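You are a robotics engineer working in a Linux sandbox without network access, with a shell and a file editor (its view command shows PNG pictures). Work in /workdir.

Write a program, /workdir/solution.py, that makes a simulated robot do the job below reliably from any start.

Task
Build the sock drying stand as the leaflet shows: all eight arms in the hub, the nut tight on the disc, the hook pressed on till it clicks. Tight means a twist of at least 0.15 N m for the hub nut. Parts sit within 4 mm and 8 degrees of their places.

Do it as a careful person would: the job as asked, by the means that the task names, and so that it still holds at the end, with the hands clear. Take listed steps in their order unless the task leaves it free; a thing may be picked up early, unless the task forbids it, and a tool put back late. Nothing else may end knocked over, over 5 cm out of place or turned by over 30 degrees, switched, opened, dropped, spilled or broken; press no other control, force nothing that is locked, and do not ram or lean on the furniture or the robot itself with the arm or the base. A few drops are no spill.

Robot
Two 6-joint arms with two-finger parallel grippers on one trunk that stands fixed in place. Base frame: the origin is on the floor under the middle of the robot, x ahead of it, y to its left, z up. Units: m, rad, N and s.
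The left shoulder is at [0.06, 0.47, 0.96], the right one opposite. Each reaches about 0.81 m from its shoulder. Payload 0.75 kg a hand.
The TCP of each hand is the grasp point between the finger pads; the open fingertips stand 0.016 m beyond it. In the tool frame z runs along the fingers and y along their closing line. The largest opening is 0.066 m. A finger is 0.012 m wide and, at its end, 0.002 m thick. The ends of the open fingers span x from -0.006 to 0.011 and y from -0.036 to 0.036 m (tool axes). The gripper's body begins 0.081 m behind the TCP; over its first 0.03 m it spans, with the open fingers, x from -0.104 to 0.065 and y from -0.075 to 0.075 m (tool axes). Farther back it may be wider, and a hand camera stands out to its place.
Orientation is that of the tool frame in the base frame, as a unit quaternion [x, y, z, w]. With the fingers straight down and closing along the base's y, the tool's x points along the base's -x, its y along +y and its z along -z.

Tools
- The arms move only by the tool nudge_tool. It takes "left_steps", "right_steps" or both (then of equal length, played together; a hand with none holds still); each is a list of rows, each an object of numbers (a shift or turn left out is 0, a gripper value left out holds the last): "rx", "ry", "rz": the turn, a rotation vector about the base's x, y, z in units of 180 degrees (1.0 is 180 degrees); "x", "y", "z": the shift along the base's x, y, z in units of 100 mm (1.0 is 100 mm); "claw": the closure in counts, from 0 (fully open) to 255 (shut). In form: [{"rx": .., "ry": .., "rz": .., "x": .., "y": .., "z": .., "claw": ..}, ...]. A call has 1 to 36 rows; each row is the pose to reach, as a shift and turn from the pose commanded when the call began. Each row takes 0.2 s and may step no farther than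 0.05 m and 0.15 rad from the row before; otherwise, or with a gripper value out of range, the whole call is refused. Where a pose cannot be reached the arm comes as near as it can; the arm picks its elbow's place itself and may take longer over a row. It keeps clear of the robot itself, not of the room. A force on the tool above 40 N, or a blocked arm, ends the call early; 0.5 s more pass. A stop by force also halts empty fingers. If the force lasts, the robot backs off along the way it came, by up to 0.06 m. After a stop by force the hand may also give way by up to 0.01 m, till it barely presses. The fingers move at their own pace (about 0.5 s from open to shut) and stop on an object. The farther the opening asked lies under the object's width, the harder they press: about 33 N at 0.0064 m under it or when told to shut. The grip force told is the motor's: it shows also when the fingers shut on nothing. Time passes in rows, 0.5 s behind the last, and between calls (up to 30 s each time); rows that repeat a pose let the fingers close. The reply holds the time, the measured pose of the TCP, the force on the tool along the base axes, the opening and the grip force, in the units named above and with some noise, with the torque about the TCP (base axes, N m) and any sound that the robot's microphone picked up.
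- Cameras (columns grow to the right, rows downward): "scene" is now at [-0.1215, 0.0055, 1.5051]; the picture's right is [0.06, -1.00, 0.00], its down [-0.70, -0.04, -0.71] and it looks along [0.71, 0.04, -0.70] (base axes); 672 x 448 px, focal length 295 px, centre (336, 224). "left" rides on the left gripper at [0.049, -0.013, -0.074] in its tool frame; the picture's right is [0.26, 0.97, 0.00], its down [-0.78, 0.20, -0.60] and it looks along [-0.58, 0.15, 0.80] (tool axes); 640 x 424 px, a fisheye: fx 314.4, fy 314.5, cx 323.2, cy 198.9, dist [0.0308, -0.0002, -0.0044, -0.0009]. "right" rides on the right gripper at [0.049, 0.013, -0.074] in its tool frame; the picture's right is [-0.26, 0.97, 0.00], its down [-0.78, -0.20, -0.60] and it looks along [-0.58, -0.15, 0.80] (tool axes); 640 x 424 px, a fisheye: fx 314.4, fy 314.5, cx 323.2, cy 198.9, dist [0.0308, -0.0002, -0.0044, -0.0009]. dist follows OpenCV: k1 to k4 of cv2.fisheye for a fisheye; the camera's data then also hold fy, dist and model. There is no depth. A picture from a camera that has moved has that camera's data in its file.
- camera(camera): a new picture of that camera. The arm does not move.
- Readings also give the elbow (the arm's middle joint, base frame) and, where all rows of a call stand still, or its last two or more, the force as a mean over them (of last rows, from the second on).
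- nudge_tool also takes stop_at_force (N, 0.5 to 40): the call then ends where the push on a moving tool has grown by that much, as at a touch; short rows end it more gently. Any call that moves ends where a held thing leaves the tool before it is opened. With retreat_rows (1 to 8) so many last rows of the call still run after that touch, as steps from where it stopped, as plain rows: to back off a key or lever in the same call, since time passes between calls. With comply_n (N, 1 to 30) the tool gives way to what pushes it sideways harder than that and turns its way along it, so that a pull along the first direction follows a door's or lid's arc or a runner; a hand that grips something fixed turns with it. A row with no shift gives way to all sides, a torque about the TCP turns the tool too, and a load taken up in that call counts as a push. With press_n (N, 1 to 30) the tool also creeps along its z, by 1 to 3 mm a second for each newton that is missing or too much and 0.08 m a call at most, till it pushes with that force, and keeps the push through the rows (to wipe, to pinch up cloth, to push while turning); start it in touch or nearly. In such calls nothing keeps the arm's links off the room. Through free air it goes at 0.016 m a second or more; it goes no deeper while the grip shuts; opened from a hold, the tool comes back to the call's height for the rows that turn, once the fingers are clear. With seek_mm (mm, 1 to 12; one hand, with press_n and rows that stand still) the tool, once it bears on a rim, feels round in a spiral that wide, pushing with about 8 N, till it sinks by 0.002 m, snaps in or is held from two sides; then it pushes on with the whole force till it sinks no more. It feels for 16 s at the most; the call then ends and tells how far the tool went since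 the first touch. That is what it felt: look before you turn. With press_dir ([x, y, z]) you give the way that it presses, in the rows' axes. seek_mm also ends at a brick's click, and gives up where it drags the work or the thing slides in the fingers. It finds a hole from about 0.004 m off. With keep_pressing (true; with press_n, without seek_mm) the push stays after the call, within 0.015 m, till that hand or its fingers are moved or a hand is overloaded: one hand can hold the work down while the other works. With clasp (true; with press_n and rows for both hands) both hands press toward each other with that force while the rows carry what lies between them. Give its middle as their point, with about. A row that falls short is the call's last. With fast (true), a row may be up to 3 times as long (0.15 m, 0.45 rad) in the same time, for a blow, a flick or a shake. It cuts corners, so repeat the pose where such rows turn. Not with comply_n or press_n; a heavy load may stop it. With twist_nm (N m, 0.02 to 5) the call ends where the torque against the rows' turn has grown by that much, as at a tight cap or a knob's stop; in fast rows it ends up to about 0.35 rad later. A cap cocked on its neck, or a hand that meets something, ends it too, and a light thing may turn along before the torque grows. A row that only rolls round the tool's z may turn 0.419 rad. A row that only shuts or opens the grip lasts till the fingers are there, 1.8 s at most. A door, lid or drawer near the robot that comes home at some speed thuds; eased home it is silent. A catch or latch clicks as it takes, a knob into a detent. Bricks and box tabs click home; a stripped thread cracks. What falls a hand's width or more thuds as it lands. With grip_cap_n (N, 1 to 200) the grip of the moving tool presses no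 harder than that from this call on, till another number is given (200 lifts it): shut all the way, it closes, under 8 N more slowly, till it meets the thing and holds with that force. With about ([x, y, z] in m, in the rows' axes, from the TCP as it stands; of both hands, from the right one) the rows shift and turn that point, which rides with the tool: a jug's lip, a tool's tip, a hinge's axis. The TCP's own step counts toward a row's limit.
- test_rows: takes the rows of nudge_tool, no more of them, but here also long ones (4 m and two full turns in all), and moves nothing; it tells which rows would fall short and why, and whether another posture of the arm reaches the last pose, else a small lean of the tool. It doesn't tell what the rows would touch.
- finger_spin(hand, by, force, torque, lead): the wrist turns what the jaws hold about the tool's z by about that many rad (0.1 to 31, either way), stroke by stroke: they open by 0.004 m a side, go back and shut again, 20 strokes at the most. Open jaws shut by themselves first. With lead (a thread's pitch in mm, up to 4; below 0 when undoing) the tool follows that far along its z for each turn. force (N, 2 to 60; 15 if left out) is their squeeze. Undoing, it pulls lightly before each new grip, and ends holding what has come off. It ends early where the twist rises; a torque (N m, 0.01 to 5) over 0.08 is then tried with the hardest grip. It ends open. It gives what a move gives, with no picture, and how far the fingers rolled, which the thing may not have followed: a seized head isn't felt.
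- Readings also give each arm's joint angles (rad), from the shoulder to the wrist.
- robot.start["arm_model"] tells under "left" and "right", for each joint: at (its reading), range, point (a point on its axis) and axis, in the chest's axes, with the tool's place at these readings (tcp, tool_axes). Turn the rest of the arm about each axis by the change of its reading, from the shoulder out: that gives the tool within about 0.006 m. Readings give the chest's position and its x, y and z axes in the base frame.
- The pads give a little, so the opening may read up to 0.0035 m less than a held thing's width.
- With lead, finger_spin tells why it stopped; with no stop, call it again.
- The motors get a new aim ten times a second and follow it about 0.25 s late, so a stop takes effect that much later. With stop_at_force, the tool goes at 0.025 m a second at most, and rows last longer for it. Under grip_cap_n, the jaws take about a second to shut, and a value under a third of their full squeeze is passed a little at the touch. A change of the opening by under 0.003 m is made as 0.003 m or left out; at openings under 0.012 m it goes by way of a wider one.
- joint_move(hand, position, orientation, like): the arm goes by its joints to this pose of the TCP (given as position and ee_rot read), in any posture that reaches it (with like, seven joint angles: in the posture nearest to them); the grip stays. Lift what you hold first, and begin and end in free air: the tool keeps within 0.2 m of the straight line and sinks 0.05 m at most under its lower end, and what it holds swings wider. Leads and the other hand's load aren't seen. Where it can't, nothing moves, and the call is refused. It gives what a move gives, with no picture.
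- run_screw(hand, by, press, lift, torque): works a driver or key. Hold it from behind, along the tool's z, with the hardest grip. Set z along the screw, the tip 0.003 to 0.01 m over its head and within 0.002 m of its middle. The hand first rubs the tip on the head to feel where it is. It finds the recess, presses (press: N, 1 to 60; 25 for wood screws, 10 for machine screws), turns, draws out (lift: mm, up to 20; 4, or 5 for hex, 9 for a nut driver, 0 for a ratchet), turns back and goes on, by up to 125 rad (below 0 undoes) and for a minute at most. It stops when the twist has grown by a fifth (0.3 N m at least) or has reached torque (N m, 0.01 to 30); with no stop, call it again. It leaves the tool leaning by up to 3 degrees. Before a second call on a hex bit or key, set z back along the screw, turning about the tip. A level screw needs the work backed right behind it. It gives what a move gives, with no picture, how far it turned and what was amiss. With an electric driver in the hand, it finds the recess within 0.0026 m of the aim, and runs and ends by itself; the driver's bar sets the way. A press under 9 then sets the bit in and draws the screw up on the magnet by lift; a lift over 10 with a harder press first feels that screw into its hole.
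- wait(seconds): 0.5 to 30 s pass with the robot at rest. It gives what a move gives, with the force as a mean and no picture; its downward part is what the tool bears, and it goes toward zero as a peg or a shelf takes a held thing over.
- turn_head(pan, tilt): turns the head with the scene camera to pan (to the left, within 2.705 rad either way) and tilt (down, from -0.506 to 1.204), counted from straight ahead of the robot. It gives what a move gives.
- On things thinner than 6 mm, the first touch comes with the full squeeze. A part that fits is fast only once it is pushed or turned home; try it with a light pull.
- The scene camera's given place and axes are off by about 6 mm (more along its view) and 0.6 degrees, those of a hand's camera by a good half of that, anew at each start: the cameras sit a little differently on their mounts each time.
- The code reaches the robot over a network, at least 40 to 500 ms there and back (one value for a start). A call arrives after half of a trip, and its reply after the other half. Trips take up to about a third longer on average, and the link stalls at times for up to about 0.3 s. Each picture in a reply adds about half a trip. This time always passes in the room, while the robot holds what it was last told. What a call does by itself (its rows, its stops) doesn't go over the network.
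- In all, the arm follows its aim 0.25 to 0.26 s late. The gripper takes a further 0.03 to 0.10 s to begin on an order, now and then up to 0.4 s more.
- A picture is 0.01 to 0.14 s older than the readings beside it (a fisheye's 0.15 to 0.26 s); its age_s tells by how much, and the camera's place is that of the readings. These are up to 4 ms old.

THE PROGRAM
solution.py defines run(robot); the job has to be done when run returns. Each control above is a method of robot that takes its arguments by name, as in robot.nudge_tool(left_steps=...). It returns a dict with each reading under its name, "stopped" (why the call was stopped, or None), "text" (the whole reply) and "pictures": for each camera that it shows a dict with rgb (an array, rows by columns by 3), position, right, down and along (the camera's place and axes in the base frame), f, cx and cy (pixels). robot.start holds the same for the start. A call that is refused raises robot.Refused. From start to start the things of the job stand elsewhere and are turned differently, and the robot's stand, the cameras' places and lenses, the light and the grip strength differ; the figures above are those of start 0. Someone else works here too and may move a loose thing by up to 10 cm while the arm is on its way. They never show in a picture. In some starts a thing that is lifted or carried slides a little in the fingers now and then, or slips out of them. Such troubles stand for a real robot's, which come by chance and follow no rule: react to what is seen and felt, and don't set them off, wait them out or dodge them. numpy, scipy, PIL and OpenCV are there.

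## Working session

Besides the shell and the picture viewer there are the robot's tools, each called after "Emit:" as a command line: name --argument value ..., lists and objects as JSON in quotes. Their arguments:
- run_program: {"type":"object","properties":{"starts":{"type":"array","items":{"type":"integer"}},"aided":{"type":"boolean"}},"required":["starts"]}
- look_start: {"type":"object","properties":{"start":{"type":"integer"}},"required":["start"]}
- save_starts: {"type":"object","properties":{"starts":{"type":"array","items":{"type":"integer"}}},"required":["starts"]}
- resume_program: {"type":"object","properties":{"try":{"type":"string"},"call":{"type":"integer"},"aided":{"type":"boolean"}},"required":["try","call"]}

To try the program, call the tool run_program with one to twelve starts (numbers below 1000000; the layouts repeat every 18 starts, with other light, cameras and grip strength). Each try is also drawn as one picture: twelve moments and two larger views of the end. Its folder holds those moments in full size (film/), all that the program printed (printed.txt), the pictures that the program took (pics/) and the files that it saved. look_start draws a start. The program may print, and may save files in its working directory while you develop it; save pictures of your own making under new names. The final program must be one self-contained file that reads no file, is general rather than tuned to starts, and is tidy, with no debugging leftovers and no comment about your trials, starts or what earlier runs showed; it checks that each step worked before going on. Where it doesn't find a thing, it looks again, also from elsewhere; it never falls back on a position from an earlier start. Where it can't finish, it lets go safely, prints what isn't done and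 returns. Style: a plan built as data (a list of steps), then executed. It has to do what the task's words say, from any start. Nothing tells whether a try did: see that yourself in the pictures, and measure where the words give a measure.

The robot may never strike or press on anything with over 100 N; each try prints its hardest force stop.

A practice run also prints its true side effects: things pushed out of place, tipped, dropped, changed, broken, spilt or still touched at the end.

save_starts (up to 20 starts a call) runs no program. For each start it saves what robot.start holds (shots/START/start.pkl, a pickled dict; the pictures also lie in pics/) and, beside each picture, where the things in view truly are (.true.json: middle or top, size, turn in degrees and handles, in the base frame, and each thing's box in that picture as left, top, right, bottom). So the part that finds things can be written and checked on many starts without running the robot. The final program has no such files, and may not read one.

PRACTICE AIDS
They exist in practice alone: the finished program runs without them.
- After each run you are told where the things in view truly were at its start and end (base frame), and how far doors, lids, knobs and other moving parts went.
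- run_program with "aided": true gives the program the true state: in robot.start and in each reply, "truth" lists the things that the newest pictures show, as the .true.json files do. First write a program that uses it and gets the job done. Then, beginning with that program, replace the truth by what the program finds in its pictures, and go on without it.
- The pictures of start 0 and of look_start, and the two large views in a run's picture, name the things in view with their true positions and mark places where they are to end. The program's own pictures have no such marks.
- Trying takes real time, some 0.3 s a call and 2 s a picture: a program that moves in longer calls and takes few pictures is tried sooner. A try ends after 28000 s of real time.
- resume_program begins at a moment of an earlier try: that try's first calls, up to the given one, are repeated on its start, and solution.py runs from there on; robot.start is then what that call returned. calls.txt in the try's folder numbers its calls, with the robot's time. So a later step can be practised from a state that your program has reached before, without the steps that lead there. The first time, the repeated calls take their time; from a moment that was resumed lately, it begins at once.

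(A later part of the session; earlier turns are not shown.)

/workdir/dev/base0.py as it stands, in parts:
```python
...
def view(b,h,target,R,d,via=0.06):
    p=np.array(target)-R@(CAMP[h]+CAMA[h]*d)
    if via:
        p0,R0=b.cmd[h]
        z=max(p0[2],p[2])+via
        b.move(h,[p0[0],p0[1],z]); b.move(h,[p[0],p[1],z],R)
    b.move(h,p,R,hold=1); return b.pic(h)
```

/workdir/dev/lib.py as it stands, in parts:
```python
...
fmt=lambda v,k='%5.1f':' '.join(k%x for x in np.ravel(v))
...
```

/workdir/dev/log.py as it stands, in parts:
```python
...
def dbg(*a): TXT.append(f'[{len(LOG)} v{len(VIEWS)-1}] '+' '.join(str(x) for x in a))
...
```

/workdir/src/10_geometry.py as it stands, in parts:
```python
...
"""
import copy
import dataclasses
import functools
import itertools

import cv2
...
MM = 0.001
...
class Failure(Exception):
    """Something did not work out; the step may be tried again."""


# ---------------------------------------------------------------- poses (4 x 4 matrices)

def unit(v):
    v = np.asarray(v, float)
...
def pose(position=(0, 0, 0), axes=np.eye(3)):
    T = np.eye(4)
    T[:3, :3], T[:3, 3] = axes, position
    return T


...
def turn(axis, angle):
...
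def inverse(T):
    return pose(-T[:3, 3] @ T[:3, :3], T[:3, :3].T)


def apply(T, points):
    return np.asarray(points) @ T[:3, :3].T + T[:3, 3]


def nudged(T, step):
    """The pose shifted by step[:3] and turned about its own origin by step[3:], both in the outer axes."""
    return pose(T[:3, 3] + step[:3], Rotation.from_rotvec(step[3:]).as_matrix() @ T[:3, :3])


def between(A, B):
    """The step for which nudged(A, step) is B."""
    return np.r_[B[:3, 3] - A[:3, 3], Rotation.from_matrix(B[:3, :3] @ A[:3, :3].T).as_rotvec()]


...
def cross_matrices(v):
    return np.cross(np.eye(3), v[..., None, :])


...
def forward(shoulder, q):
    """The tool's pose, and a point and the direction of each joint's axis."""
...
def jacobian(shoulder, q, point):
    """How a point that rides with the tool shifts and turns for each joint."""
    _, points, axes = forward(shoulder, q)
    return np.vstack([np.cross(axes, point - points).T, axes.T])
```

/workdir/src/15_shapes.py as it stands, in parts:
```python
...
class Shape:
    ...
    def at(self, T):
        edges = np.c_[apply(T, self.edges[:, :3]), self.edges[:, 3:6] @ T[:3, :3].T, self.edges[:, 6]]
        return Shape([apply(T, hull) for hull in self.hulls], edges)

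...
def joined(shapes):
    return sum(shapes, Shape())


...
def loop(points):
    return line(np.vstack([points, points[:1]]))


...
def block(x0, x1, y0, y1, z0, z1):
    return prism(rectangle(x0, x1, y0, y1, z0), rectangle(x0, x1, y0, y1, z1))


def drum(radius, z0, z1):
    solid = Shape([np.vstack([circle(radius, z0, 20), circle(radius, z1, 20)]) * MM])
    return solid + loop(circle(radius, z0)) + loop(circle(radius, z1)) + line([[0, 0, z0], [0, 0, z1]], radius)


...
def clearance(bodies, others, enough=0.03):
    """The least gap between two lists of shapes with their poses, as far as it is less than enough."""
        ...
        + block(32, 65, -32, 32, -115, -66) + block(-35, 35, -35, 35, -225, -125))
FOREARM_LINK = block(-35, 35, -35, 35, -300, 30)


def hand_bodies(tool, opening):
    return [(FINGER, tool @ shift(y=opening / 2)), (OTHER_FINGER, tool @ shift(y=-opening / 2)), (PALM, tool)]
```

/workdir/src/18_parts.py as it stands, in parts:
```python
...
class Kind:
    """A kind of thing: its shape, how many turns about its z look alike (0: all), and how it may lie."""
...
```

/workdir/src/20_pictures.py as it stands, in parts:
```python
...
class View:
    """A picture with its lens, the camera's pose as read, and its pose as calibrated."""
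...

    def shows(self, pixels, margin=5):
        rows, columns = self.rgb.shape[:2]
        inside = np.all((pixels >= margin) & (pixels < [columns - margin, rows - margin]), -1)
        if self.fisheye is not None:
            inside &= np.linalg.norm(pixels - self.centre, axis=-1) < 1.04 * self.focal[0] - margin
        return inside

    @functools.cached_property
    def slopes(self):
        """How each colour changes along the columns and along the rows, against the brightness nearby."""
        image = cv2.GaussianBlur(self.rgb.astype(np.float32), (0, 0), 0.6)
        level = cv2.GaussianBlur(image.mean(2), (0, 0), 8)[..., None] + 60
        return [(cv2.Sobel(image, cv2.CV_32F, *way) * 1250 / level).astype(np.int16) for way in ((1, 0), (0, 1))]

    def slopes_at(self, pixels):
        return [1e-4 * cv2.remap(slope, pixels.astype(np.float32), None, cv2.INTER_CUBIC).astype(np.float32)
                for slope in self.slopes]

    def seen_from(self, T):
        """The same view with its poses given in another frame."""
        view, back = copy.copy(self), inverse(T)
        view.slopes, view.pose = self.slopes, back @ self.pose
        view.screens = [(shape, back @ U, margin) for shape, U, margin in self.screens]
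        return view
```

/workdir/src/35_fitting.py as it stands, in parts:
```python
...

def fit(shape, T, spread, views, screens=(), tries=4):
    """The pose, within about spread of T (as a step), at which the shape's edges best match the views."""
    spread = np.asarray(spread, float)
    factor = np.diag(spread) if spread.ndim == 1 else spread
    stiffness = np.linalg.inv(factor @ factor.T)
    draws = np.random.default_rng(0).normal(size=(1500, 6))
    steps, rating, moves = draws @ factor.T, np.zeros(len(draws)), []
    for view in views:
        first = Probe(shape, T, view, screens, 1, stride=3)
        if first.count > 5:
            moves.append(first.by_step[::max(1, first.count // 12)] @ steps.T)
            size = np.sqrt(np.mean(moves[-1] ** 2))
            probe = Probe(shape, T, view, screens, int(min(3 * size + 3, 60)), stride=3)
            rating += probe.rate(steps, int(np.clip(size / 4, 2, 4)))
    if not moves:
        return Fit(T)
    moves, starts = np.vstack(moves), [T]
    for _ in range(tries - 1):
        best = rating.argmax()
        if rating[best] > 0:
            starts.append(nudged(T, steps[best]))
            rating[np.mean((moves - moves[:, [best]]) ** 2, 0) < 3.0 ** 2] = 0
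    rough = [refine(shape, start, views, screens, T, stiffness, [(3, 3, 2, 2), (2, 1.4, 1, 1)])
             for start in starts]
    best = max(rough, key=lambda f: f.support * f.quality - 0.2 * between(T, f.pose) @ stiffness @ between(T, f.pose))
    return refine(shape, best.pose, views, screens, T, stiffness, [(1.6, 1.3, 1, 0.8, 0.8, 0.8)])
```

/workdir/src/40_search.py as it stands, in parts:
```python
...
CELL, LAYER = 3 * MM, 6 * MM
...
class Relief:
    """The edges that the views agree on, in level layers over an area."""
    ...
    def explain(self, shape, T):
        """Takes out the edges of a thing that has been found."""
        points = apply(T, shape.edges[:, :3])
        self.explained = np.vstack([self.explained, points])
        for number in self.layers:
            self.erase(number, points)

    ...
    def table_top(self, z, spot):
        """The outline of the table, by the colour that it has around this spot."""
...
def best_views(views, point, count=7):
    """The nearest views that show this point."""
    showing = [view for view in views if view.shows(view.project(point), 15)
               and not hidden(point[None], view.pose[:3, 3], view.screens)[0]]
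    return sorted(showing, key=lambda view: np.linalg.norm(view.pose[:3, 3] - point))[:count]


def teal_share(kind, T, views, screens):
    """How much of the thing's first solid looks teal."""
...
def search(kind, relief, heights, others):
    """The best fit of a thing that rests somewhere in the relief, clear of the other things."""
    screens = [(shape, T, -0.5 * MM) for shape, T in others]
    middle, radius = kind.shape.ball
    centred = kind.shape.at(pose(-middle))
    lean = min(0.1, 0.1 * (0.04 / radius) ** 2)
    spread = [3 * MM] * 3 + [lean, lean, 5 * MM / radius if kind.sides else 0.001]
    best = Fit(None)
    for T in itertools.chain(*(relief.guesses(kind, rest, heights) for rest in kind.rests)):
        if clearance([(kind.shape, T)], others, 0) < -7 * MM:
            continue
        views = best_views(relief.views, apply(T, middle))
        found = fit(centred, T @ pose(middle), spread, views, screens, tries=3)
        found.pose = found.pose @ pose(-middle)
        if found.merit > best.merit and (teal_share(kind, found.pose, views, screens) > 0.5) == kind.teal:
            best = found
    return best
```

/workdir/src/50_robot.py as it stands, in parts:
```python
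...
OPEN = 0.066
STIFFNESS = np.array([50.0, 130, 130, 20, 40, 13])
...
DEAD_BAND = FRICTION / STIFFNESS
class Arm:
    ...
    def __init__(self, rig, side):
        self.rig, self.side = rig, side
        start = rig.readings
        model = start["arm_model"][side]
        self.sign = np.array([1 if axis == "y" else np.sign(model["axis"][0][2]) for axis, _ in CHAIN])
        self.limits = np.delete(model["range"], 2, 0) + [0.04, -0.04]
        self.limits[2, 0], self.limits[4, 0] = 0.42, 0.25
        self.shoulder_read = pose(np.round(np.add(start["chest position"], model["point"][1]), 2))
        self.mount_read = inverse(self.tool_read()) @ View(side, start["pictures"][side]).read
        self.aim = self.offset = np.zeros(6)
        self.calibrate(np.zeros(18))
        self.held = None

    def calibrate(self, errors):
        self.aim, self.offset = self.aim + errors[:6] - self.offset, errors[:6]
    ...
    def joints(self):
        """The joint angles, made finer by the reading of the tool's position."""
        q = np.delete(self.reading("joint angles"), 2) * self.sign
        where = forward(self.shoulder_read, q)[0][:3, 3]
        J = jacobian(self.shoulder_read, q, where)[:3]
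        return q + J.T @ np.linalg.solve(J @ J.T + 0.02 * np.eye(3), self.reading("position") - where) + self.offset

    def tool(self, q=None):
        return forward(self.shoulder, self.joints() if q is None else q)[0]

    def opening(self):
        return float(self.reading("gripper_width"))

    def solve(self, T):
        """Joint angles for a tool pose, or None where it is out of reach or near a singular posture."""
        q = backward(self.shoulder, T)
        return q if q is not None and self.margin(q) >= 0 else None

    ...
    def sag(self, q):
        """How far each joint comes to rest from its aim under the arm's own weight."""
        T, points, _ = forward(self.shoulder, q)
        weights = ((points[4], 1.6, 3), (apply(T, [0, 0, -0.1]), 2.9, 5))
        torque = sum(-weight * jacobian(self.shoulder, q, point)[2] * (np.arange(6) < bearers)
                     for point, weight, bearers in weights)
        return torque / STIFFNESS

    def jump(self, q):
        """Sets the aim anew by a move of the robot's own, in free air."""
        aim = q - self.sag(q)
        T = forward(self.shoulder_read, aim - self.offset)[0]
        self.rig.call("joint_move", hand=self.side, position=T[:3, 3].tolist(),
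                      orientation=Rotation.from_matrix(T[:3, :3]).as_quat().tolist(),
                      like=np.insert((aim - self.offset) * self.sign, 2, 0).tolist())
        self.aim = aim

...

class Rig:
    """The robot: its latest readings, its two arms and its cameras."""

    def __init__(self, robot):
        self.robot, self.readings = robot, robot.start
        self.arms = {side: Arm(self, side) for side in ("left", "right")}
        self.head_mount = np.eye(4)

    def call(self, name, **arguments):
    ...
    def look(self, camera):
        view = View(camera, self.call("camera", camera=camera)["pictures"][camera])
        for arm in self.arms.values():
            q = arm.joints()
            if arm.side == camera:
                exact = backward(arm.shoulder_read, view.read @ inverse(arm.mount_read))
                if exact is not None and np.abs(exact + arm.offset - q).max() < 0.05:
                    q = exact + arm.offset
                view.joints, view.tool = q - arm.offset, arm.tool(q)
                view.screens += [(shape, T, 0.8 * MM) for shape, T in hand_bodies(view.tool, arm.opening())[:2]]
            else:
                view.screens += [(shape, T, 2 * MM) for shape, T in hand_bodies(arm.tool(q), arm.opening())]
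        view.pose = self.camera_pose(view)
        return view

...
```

View /tmp/m.png

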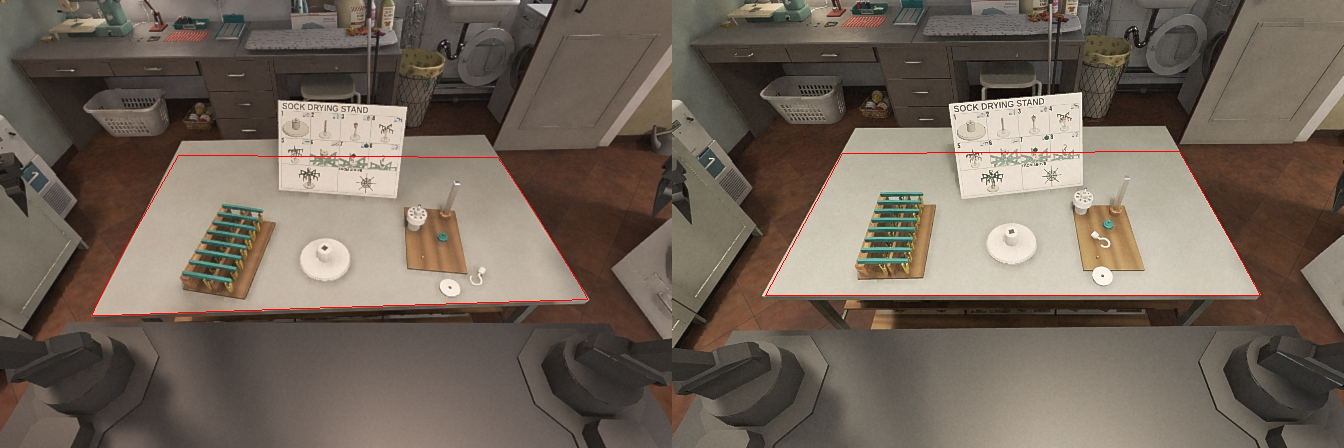

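```bash
cd /workdir && python3 - <<'E'
s=open('src/20_pictures.py').read()
s=s[:s.index("\n    def seen_from")]+"\n\n"
open('src/20_pictures.py','w').write(s)
s=open('src/10_geometry.py').read().replace("import copy\n","")
open('src/10_geometry.py','w').write(s)
open('dev/lib.py','a').write('''import copy
def seen_from(v,T):
    w,back=copy.copy(v),inverse(T); w.pose=back@v.pose; w.screens=[(s,back@U,m) for s,U,m in v.screens]; return w
View.seen_from=seen_from
''')
s=open('src/35_fitting.py').read()
s=s.replace('''def fit(shape, T, spread, views, screens=(), tries=4):
    """The pose, within about spread of T (as a step), at which the shape's edges best match the views."""
    spread = np.asarray(spread, float)
    factor = np.diag(spread) if spread.ndim == 1 else spread
''','''def fit(shape, T, spread, views, screens=(), frame=None, tries=4):
    """The pose near T at which the shape's edges best match the views.

    spread tells how far it may shift and turn along the axes of the frame; without one, about its middle."""
    frame = pose(apply(T, shape.ball[0])) if frame is None else frame
    axes = frame[:3, :3]
    factor = np.block([[axes, cross_matrices(frame[:3, 3] - T[:3, 3]) @ axes], [0 * axes, axes]]) * spread
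''')
open('src/35_fitting.py','w').write(s)
s=open('src/40_search.py').read()
s=s.replace("    centred = kind.shape.at(pose(-middle))\n","").replace('''fit(centred, T @ pose(middle), spread, views, screens, tries=3)
        found.pose = found.pose @ pose(-middle)
''','''fit(kind.shape, T, spread, views, screens, tries=3)
''')
open('src/40_search.py','w').write(s)

s=open('src/50_robot.py').read()
s=s.replace('''        self.held = None

    def calibrate''','''        self.way, self.trim = np.zeros(6), np.zeros(6)
        self.in_step = False
        self.held = self.hold = None

    def calibrate''')
a=s.index("    def jump("); b=s.index("class Rig:")
s=s[:a]+'''    def bodies(self, q=None, opening=None):
        """The fingers, the palm, the forearm and the upper arm."""
        q = self.joints() if q is None else q
        T, points, _ = forward(self.shoulder, q)
        upper = self.shoulder @ turn("z", q[0]) @ turn("y", q[1])
        forearm = pose(points[4], (upper @ turn("y", q[2]))[:3, :3])
        hand = hand_bodies(T, self.opening() if opening is None else opening)
        return hand + [(FOREARM_LINK, forearm), (UPPER_LINK, upper)]

    def jump(self, q):
        """Sets the aim anew by a move of the robot's own, in free air."""
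        aim = q - self.sag(q)
        T = forward(self.shoulder_read, aim - self.offset)[0]
        self.rig.call("joint_move", hand=self.side, position=T[:3, 3].tolist(),
                      orientation=Rotation.from_matrix(T[:3, :3]).as_quat().tolist(),
                      like=np.insert((aim - self.offset) * self.sign, 2, 0).tolist())
        self.aim, self.in_step = aim, True

    def play(self, aims, speed=0.2, opening=None, **options):
        """Moves the aim through these joint angles. Returns the last reply."""
        path = [self.aim]
        for aim in aims:
            start = path[-1]
            for count in itertools.count(int(np.abs(aim - start).max() / 0.2) + 1):
                piece = np.linspace(start, aim, count + 1)
                tools = [self.tool(q) for q in piece]
                steps = np.array([between(a, b) for a, b in zip(tools, tools[1:])]).reshape(-1, 2, 3)
                if np.all(np.linalg.norm(steps, axis=2) <= [0.2 * speed, 0.145]):
                    break
            path.extend(piece[1:])
        for first in range(1, len(path), 36):
            begin = forward(self.shoulder_read, self.aim - self.offset)[0]
            steps = [between(begin, forward(self.shoulder_read, q - self.offset)[0]) for q in path[first:first + 36]]
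            rows = [dict(zip(("x", "y", "z", "rx", "ry", "rz"), np.r_[s[:3] * 10, s[3:] / np.pi].tolist()))
                    for s in steps]
            if opening is not None:
                rows[0]["claw"] = round(255 * (1 - min(opening, OPEN) / OPEN))
            reply = self.rig.call("nudge_tool", **{self.side + "_steps": rows}, **options)
            self.aim = path[first + len(rows) - 1]
            if reply["stopped"] or any(words in reply["text"] for words in ("out of reach", "would meet")):
                self.lose_step()
                raise Stopped(reply["stopped"] or f"the {self.side} arm fell short")
        return reply

    def lose_step(self):
        """After a stop the robot aims at where it stood, which is known only roughly."""
        self.aim, self.in_step = self.joints(), False

    def aims(self, path, force=None):
        """The aims that draw the joints along this path against friction and weight, and add a force at the tool."""
        aims, last = [], self.joints()
        for q in path:
            moves = np.abs(q - last) > 0.0012
            self.way, last = np.where(moves, np.sign(q - last), self.way), np.where(moves, q, last)
            aims.append(q - self.sag(q) + self.way * DEAD_BAND + self.trim)
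            if force is not None:
                aims[-1] += force @ jacobian(self.shoulder, q, self.tool(q)[:3, 3])[:3] / STIFFNESS
        return aims

    def straight(self, start, end):
        """Joint angles along the straight line between two tool poses; None if a part is out of reach."""
        step = between(start, end)
        count = int(max(np.linalg.norm(step[:3]) / 0.02, np.linalg.norm(step[3:]) / 0.12)) + 1
        path = [self.solve(nudged(start, step * (k + 1) / count)) for k in range(count)]
        return None if any(q is None for q in path) else path

    def glide(self, T, speed=0.12, force=None, **options):
        path = self.straight(self.tool(), T)
        if path is None:
            raise Failure(f"the {self.side} arm cannot reach there")
        return self.play(self.aims(path, force), speed, **options)

    def settle(self, T, slack, point=(0, 0, 0), tries=6):
        """In free air, brings a point of the tool within slack (sideways, in height, in turn) of its place at T."""
        scale = 1 / np.repeat(slack, [2, 1, 3])
        for attempt in range(tries + 1):
            q = self.joints()
            here = self.tool(q) @ pose(point)
            miss = scale * between(here, T @ pose(point))
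            self.trim = np.clip(self.aim - (q - self.sag(q) + self.way * DEAD_BAND), -0.025, 0.025)
            dbg('      settle', fmt(miss / scale * 1e3), '| trim', fmt(self.trim * 1e3, '%.0f'))
            if max(np.linalg.norm(miss[:2]), abs(miss[2]), np.linalg.norm(miss[3:])) < 1:
                return True
            if attempt < tries:
                J = scale[:, None] * jacobian(self.shoulder, q, here[:3, 3])
                self.play(self.aims([q + self.surest_move(J, miss)]))
        return False

    def surest_move(self, J, miss):
        """The joint move with the least expected miss. A joint that turns back lands less surely."""
        options = []
        for used in itertools.product((0, 1), repeat=3):
            free = J * (used + (1, 1, 1))
            move = np.linalg.solve(free.T @ free + 10 * np.eye(6), free.T @ miss)
            scatter = np.where(move * self.way < 0, 0.35 * DEAD_BAND, 0.0005) * (move != 0)
            options.append((np.sum((J @ move - miss) ** 2) + np.sum((J * scatter) ** 2), move))
        return min(options, key=lambda option: option[0])[1]

    def relax(self, opening=None):
        """Takes all strain out of the arm where it stands."""
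        self.way = np.zeros(6)
        self.play(self.aims([self.joints()]), opening=opening)

    def grip(self, opening, **options):
        self.play([self.aim], opening=opening, **options)


'''+s[b:]
s=s.replace("hand_bodies(view.tool, arm.opening())[:2]]","hand_bodies(view.tool, arm.opening() + 3.6 * MM)[:2]]").replace("for shape, T in hand_bodies(arm.tool(q), arm.opening())]","for shape, T in arm.bodies(q, arm.opening() + 4 * MM)]")
open('src/50_robot.py','w').write(s)
s=open('src/10_geometry.py').read().replace('''may be tried again."""
''','''may be tried again."""


class Stopped(Failure):
    """The robot ended a move early."""
''')
open('src/10_geometry.py','w').write(s)
s=open('src/15_shapes.py').read().replace("FOREARM_LINK = block(-35, 35, -35, 35, -300, 30)\n","FOREARM_LINK = block(-35, 35, -35, 35, -300, 30)\nUPPER_LINK = block(-30, 45, -45, 45, 0, 335)\n")
open('src/15_shapes.py','w').write(s)
E
cat > src/55_bench.py <<'E'
# ---------------------------------------------------------------- what stands where

FOUND = 0.3


@dataclasses.dataclass(eq=False)
class Thing:
    kind: Kind
    pose: np.ndarray = None
    last_seen: np.ndarray = None
    fitted: bool = False

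    @property
    def middle(self):
        return apply(self.pose, self.kind.shape.ball[0])

    def lose(self):
        self.last_seen, self.pose, self.fitted = self.middle, None, False


class Bench:
    """The table, the things on it, and the robot's own fixed parts."""

    def __init__(self, rig):
        self.rig = rig
        kinds = [FOOT, RACK, BOARD, LEAFLET, POLE, HUB, DISC, NUT, HOOK] + [PEG_ARM] * 8
        self.things = [Thing(kind) for kind in kinds]
        self.height = self.rim = None
        shoulders = [arm.shoulder_read for arm in rig.arms.values()]
        self.fixed = [(block(-400, 118, -590, 590, -200, -125), np.mean(shoulders, 0))]
        self.fixed += [(drum(88, -125, -35) + drum(60, -35, 35), T) for T in shoulders]

    def the(self, kind):
        return next(thing for thing in self.things if thing.kind is kind)

    def bodies(self, *but):
        """The things whose places are known, other than these and those in the hands."""
        but += tuple(arm.held for arm in self.rig.arms.values())
        return [(thing.kind.shape, thing.pose) for thing in self.things if thing.pose is not None and thing not in but]

    def screens(self, but=None):
        held = [body for arm in self.rig.arms.values() if arm.held is not but for body in self.load(arm)]
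        return [(shape, T, 0.3 * MM) for shape, T in self.bodies(but) + held]

    def load(self, arm, q=None):
        return [(arm.held.kind.shape, arm.tool(q) @ arm.hold)] if arm.held else []

    def room(self, bodies, others, enough=0.03):
        """The least gap from the bodies to the others, the table and the robot's fixed parts."""
        lowest = min(apply(T, shape.corners)[:, 2].min() for shape, T in bodies)
        return clearance(bodies, others + self.fixed, min(enough, lowest - self.height))

    def inset(self, point):
        """How far inside the table's rim a point is."""
        return -np.max(self.rim @ np.r_[point[:2], 1])

    def refit(self, thing, views, spread, frame=None, at=None):
        """Corrects a thing's pose from new views. Tells whether they show it there."""
        screens = self.screens(thing)
        found = fit(thing.kind.shape, thing.pose if at is None else at, spread, views, screens, frame)
        dbg('   refit', thing.kind.name, 'm %.2f s %.0f' % (found.merit, found.support), fmt(1e3 * between(thing.pose if at is None else at, found.pose)), note(views, thing.kind, found))
        if found.merit < FOUND or (teal_share(thing.kind, found.pose, views, screens) > 0.4) != thing.kind.teal:
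            return None
        thing.pose = found.pose
        return found

    def find(self, thing, relief, heights=None, kind=None):
        """Seeks a thing in its holder, if it has one, and then wherever it may rest."""
        for T in self.holders(thing):
            views = best_views(relief.views, apply(T, thing.kind.shape.ball[0]))
            if self.refit(thing, views, [1.5 * MM] * 3 + [0.02] * 3, at=T):
                break
        else:
            kind = kind or thing.kind
            heights = [self.height, self.height + 8 * MM] if heights is None else heights
            found = search(kind, relief, heights, self.bodies(thing))
            dbg('   search', kind.name, 'm %.2f s %.0f' % (found.merit, found.support), found.pose is not None and fmt(found.pose[:3, 3] * 1e3))
            thing.pose = found.pose if found.merit > FOUND + 0.06 else None
        if thing.pose is not None:
            relief.explain(thing.kind.shape, thing.pose)
        return thing.pose is not None

    def holders(self, thing):
        """The free places of the cup or the rack that are made for this thing."""
        holder, places = {POLE: (BOARD, [CUP]), PEG_ARM: (RACK, RACK_SLOTS)}.get(thing.kind, (BOARD, []))
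        if self.the(holder).pose is None:
            return []
        taken = [T[:3, 3] for shape, T in self.bodies(thing) if shape is thing.kind.shape]
        places = [self.the(holder).pose @ place for place in places]
        return [T for T in places if all(np.linalg.norm(T[:3, 3] - other) > 0.015 for other in taken)]

    def survey(self, views):
        """Finds the table's height and rim, and as many of the things as the views show."""
        relief, foot = Relief(views), self.the(FOOT)
        shoulder_height = self.fixed[0][1][2, 3]
        if not self.find(foot, relief, shoulder_height - np.arange(0.15, 0.29, LAYER)):
            raise Failure("the foot is not to be seen")
        self.height = foot.pose[2, 3]
        rim = relief.table_top(self.height, foot.middle)
        self.rim = ConvexHull(rim).equations
        relief.explain(loop(np.insert(rim, 2, self.height, 1) / MM), np.eye(4))
        full_rack = Kind("full rack", RACK.shape + joined(PEG_ARM.shape.at(slot) for slot in RACK_SLOTS), 1)
        for kind, looks in ((RACK, full_rack), (BOARD, BOARD), (LEAFLET, LEAFLET)):
            self.find(self.the(kind), relief, [self.height], looks)
        self.height = np.median([T[2, 3] for _, T in self.bodies(self.the(LEAFLET))])
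        for thing in self.things[4:]:
            self.find(thing, relief)


E
python3 - <<'E'
s=open('/workdir/src/15_shapes.py').read()
s=s.replace('''    @functools.cached_property
    def ball(self):
        corners = np.vstack(self.hulls)
        centre = (corners.min(0) + corners.max(0)) / 2
        return centre, np.linalg.norm(corners - centre, axis=1).max()
''','''    @functools.cached_property
    def corners(self):
        return np.vstack(self.hulls)

    @functools.cached_property
    def ball(self):
        centre = (self.corners.min(0) + self.corners.max(0)) / 2
        return centre, np.linalg.norm(self.corners - centre, axis=1).max()
''')
open('/workdir/src/15_shapes.py','w').write(s)
E
python3 - <<'E'
import pickle
d=pickle.load(open('/workdir/shots/3/start.pkl','rb')); print(d['arm_model']['left']['range'])
import numpy as np
for k in range(18):
    d=pickle.load(open(f'/workdir/shots/{k}/start.pkl','rb')); print(np.round(d['left_position'],2),np.round(d['right_position'],2),end='; ')
E
grep -h "TEXT\|would meet\|out of reach" -r /workdir/runs/*/dbg.txt /workdir/runs/*/printed.txt | cut -c1-330 | sort | uniq | head -8
```

```text
[[-3.05433, 3.05433], [-1.81514, 1.22173], [0.0, 0.0], [0.03491, 3.10669], [-3.05433, 3.05433], [-1.8326, 2.19911], [-3.05433, 3.05433]]
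[0.29 0.75 1.02] [ 0.27 -0.1   1.08]; [0.22 0.79 1.  ] [0.35 0.02 0.96]; [0.31 0.18 1.07] [ 0.33 -0.11  1.01]; [0.43 0.32 1.06] [ 0.28 -0.06  1.03]; [0.38 0.32 1.04] [ 0.29 -0.01  1.03]; [0.38 0.4  0.99] [0.28 0.03 0.96]; [0.32 0.73 1.01] [ 0.28 -0.08  1.05]; [0.34 0.38 1.05] [0.35 0.01 0.96]; [0.41 0.32 1.01] [ 0.35 -0.03  1.01]; [0.3  0.18 1.08] [ 0.35 -0.05  0.99]; [0.32 0.27 1.1 ] [ 0.35 -0.03  0.99]; [0.37 0.32 1.06] [ 0.34 -0.07  1.01]; [0.35 0.23 1.06] [ 0.35 -0.06  0.96]; [0.38 0.18 1.01] [ 0.33 -0.12  1.04]; [0.29 0.75 1.08] [ 0.34 -0.07  1.02]; [0.33 0.11 1.01] [ 0.36 -0.21  0.99]; [0.34 0.25 1.09] [ 0.35 -0.06  0.96]; [0.34 0.42 1.04] [0.29 0.02 0.96]; [217 v53]    TEXT ['stopped in row 4 (left hand): the held thing left the tool; the commanded pose is now the measured one']
[222 v56]    TEXT ['stopped in row 3 (left hand): the held thing left the tool; the commanded pose is now the measured one']
```

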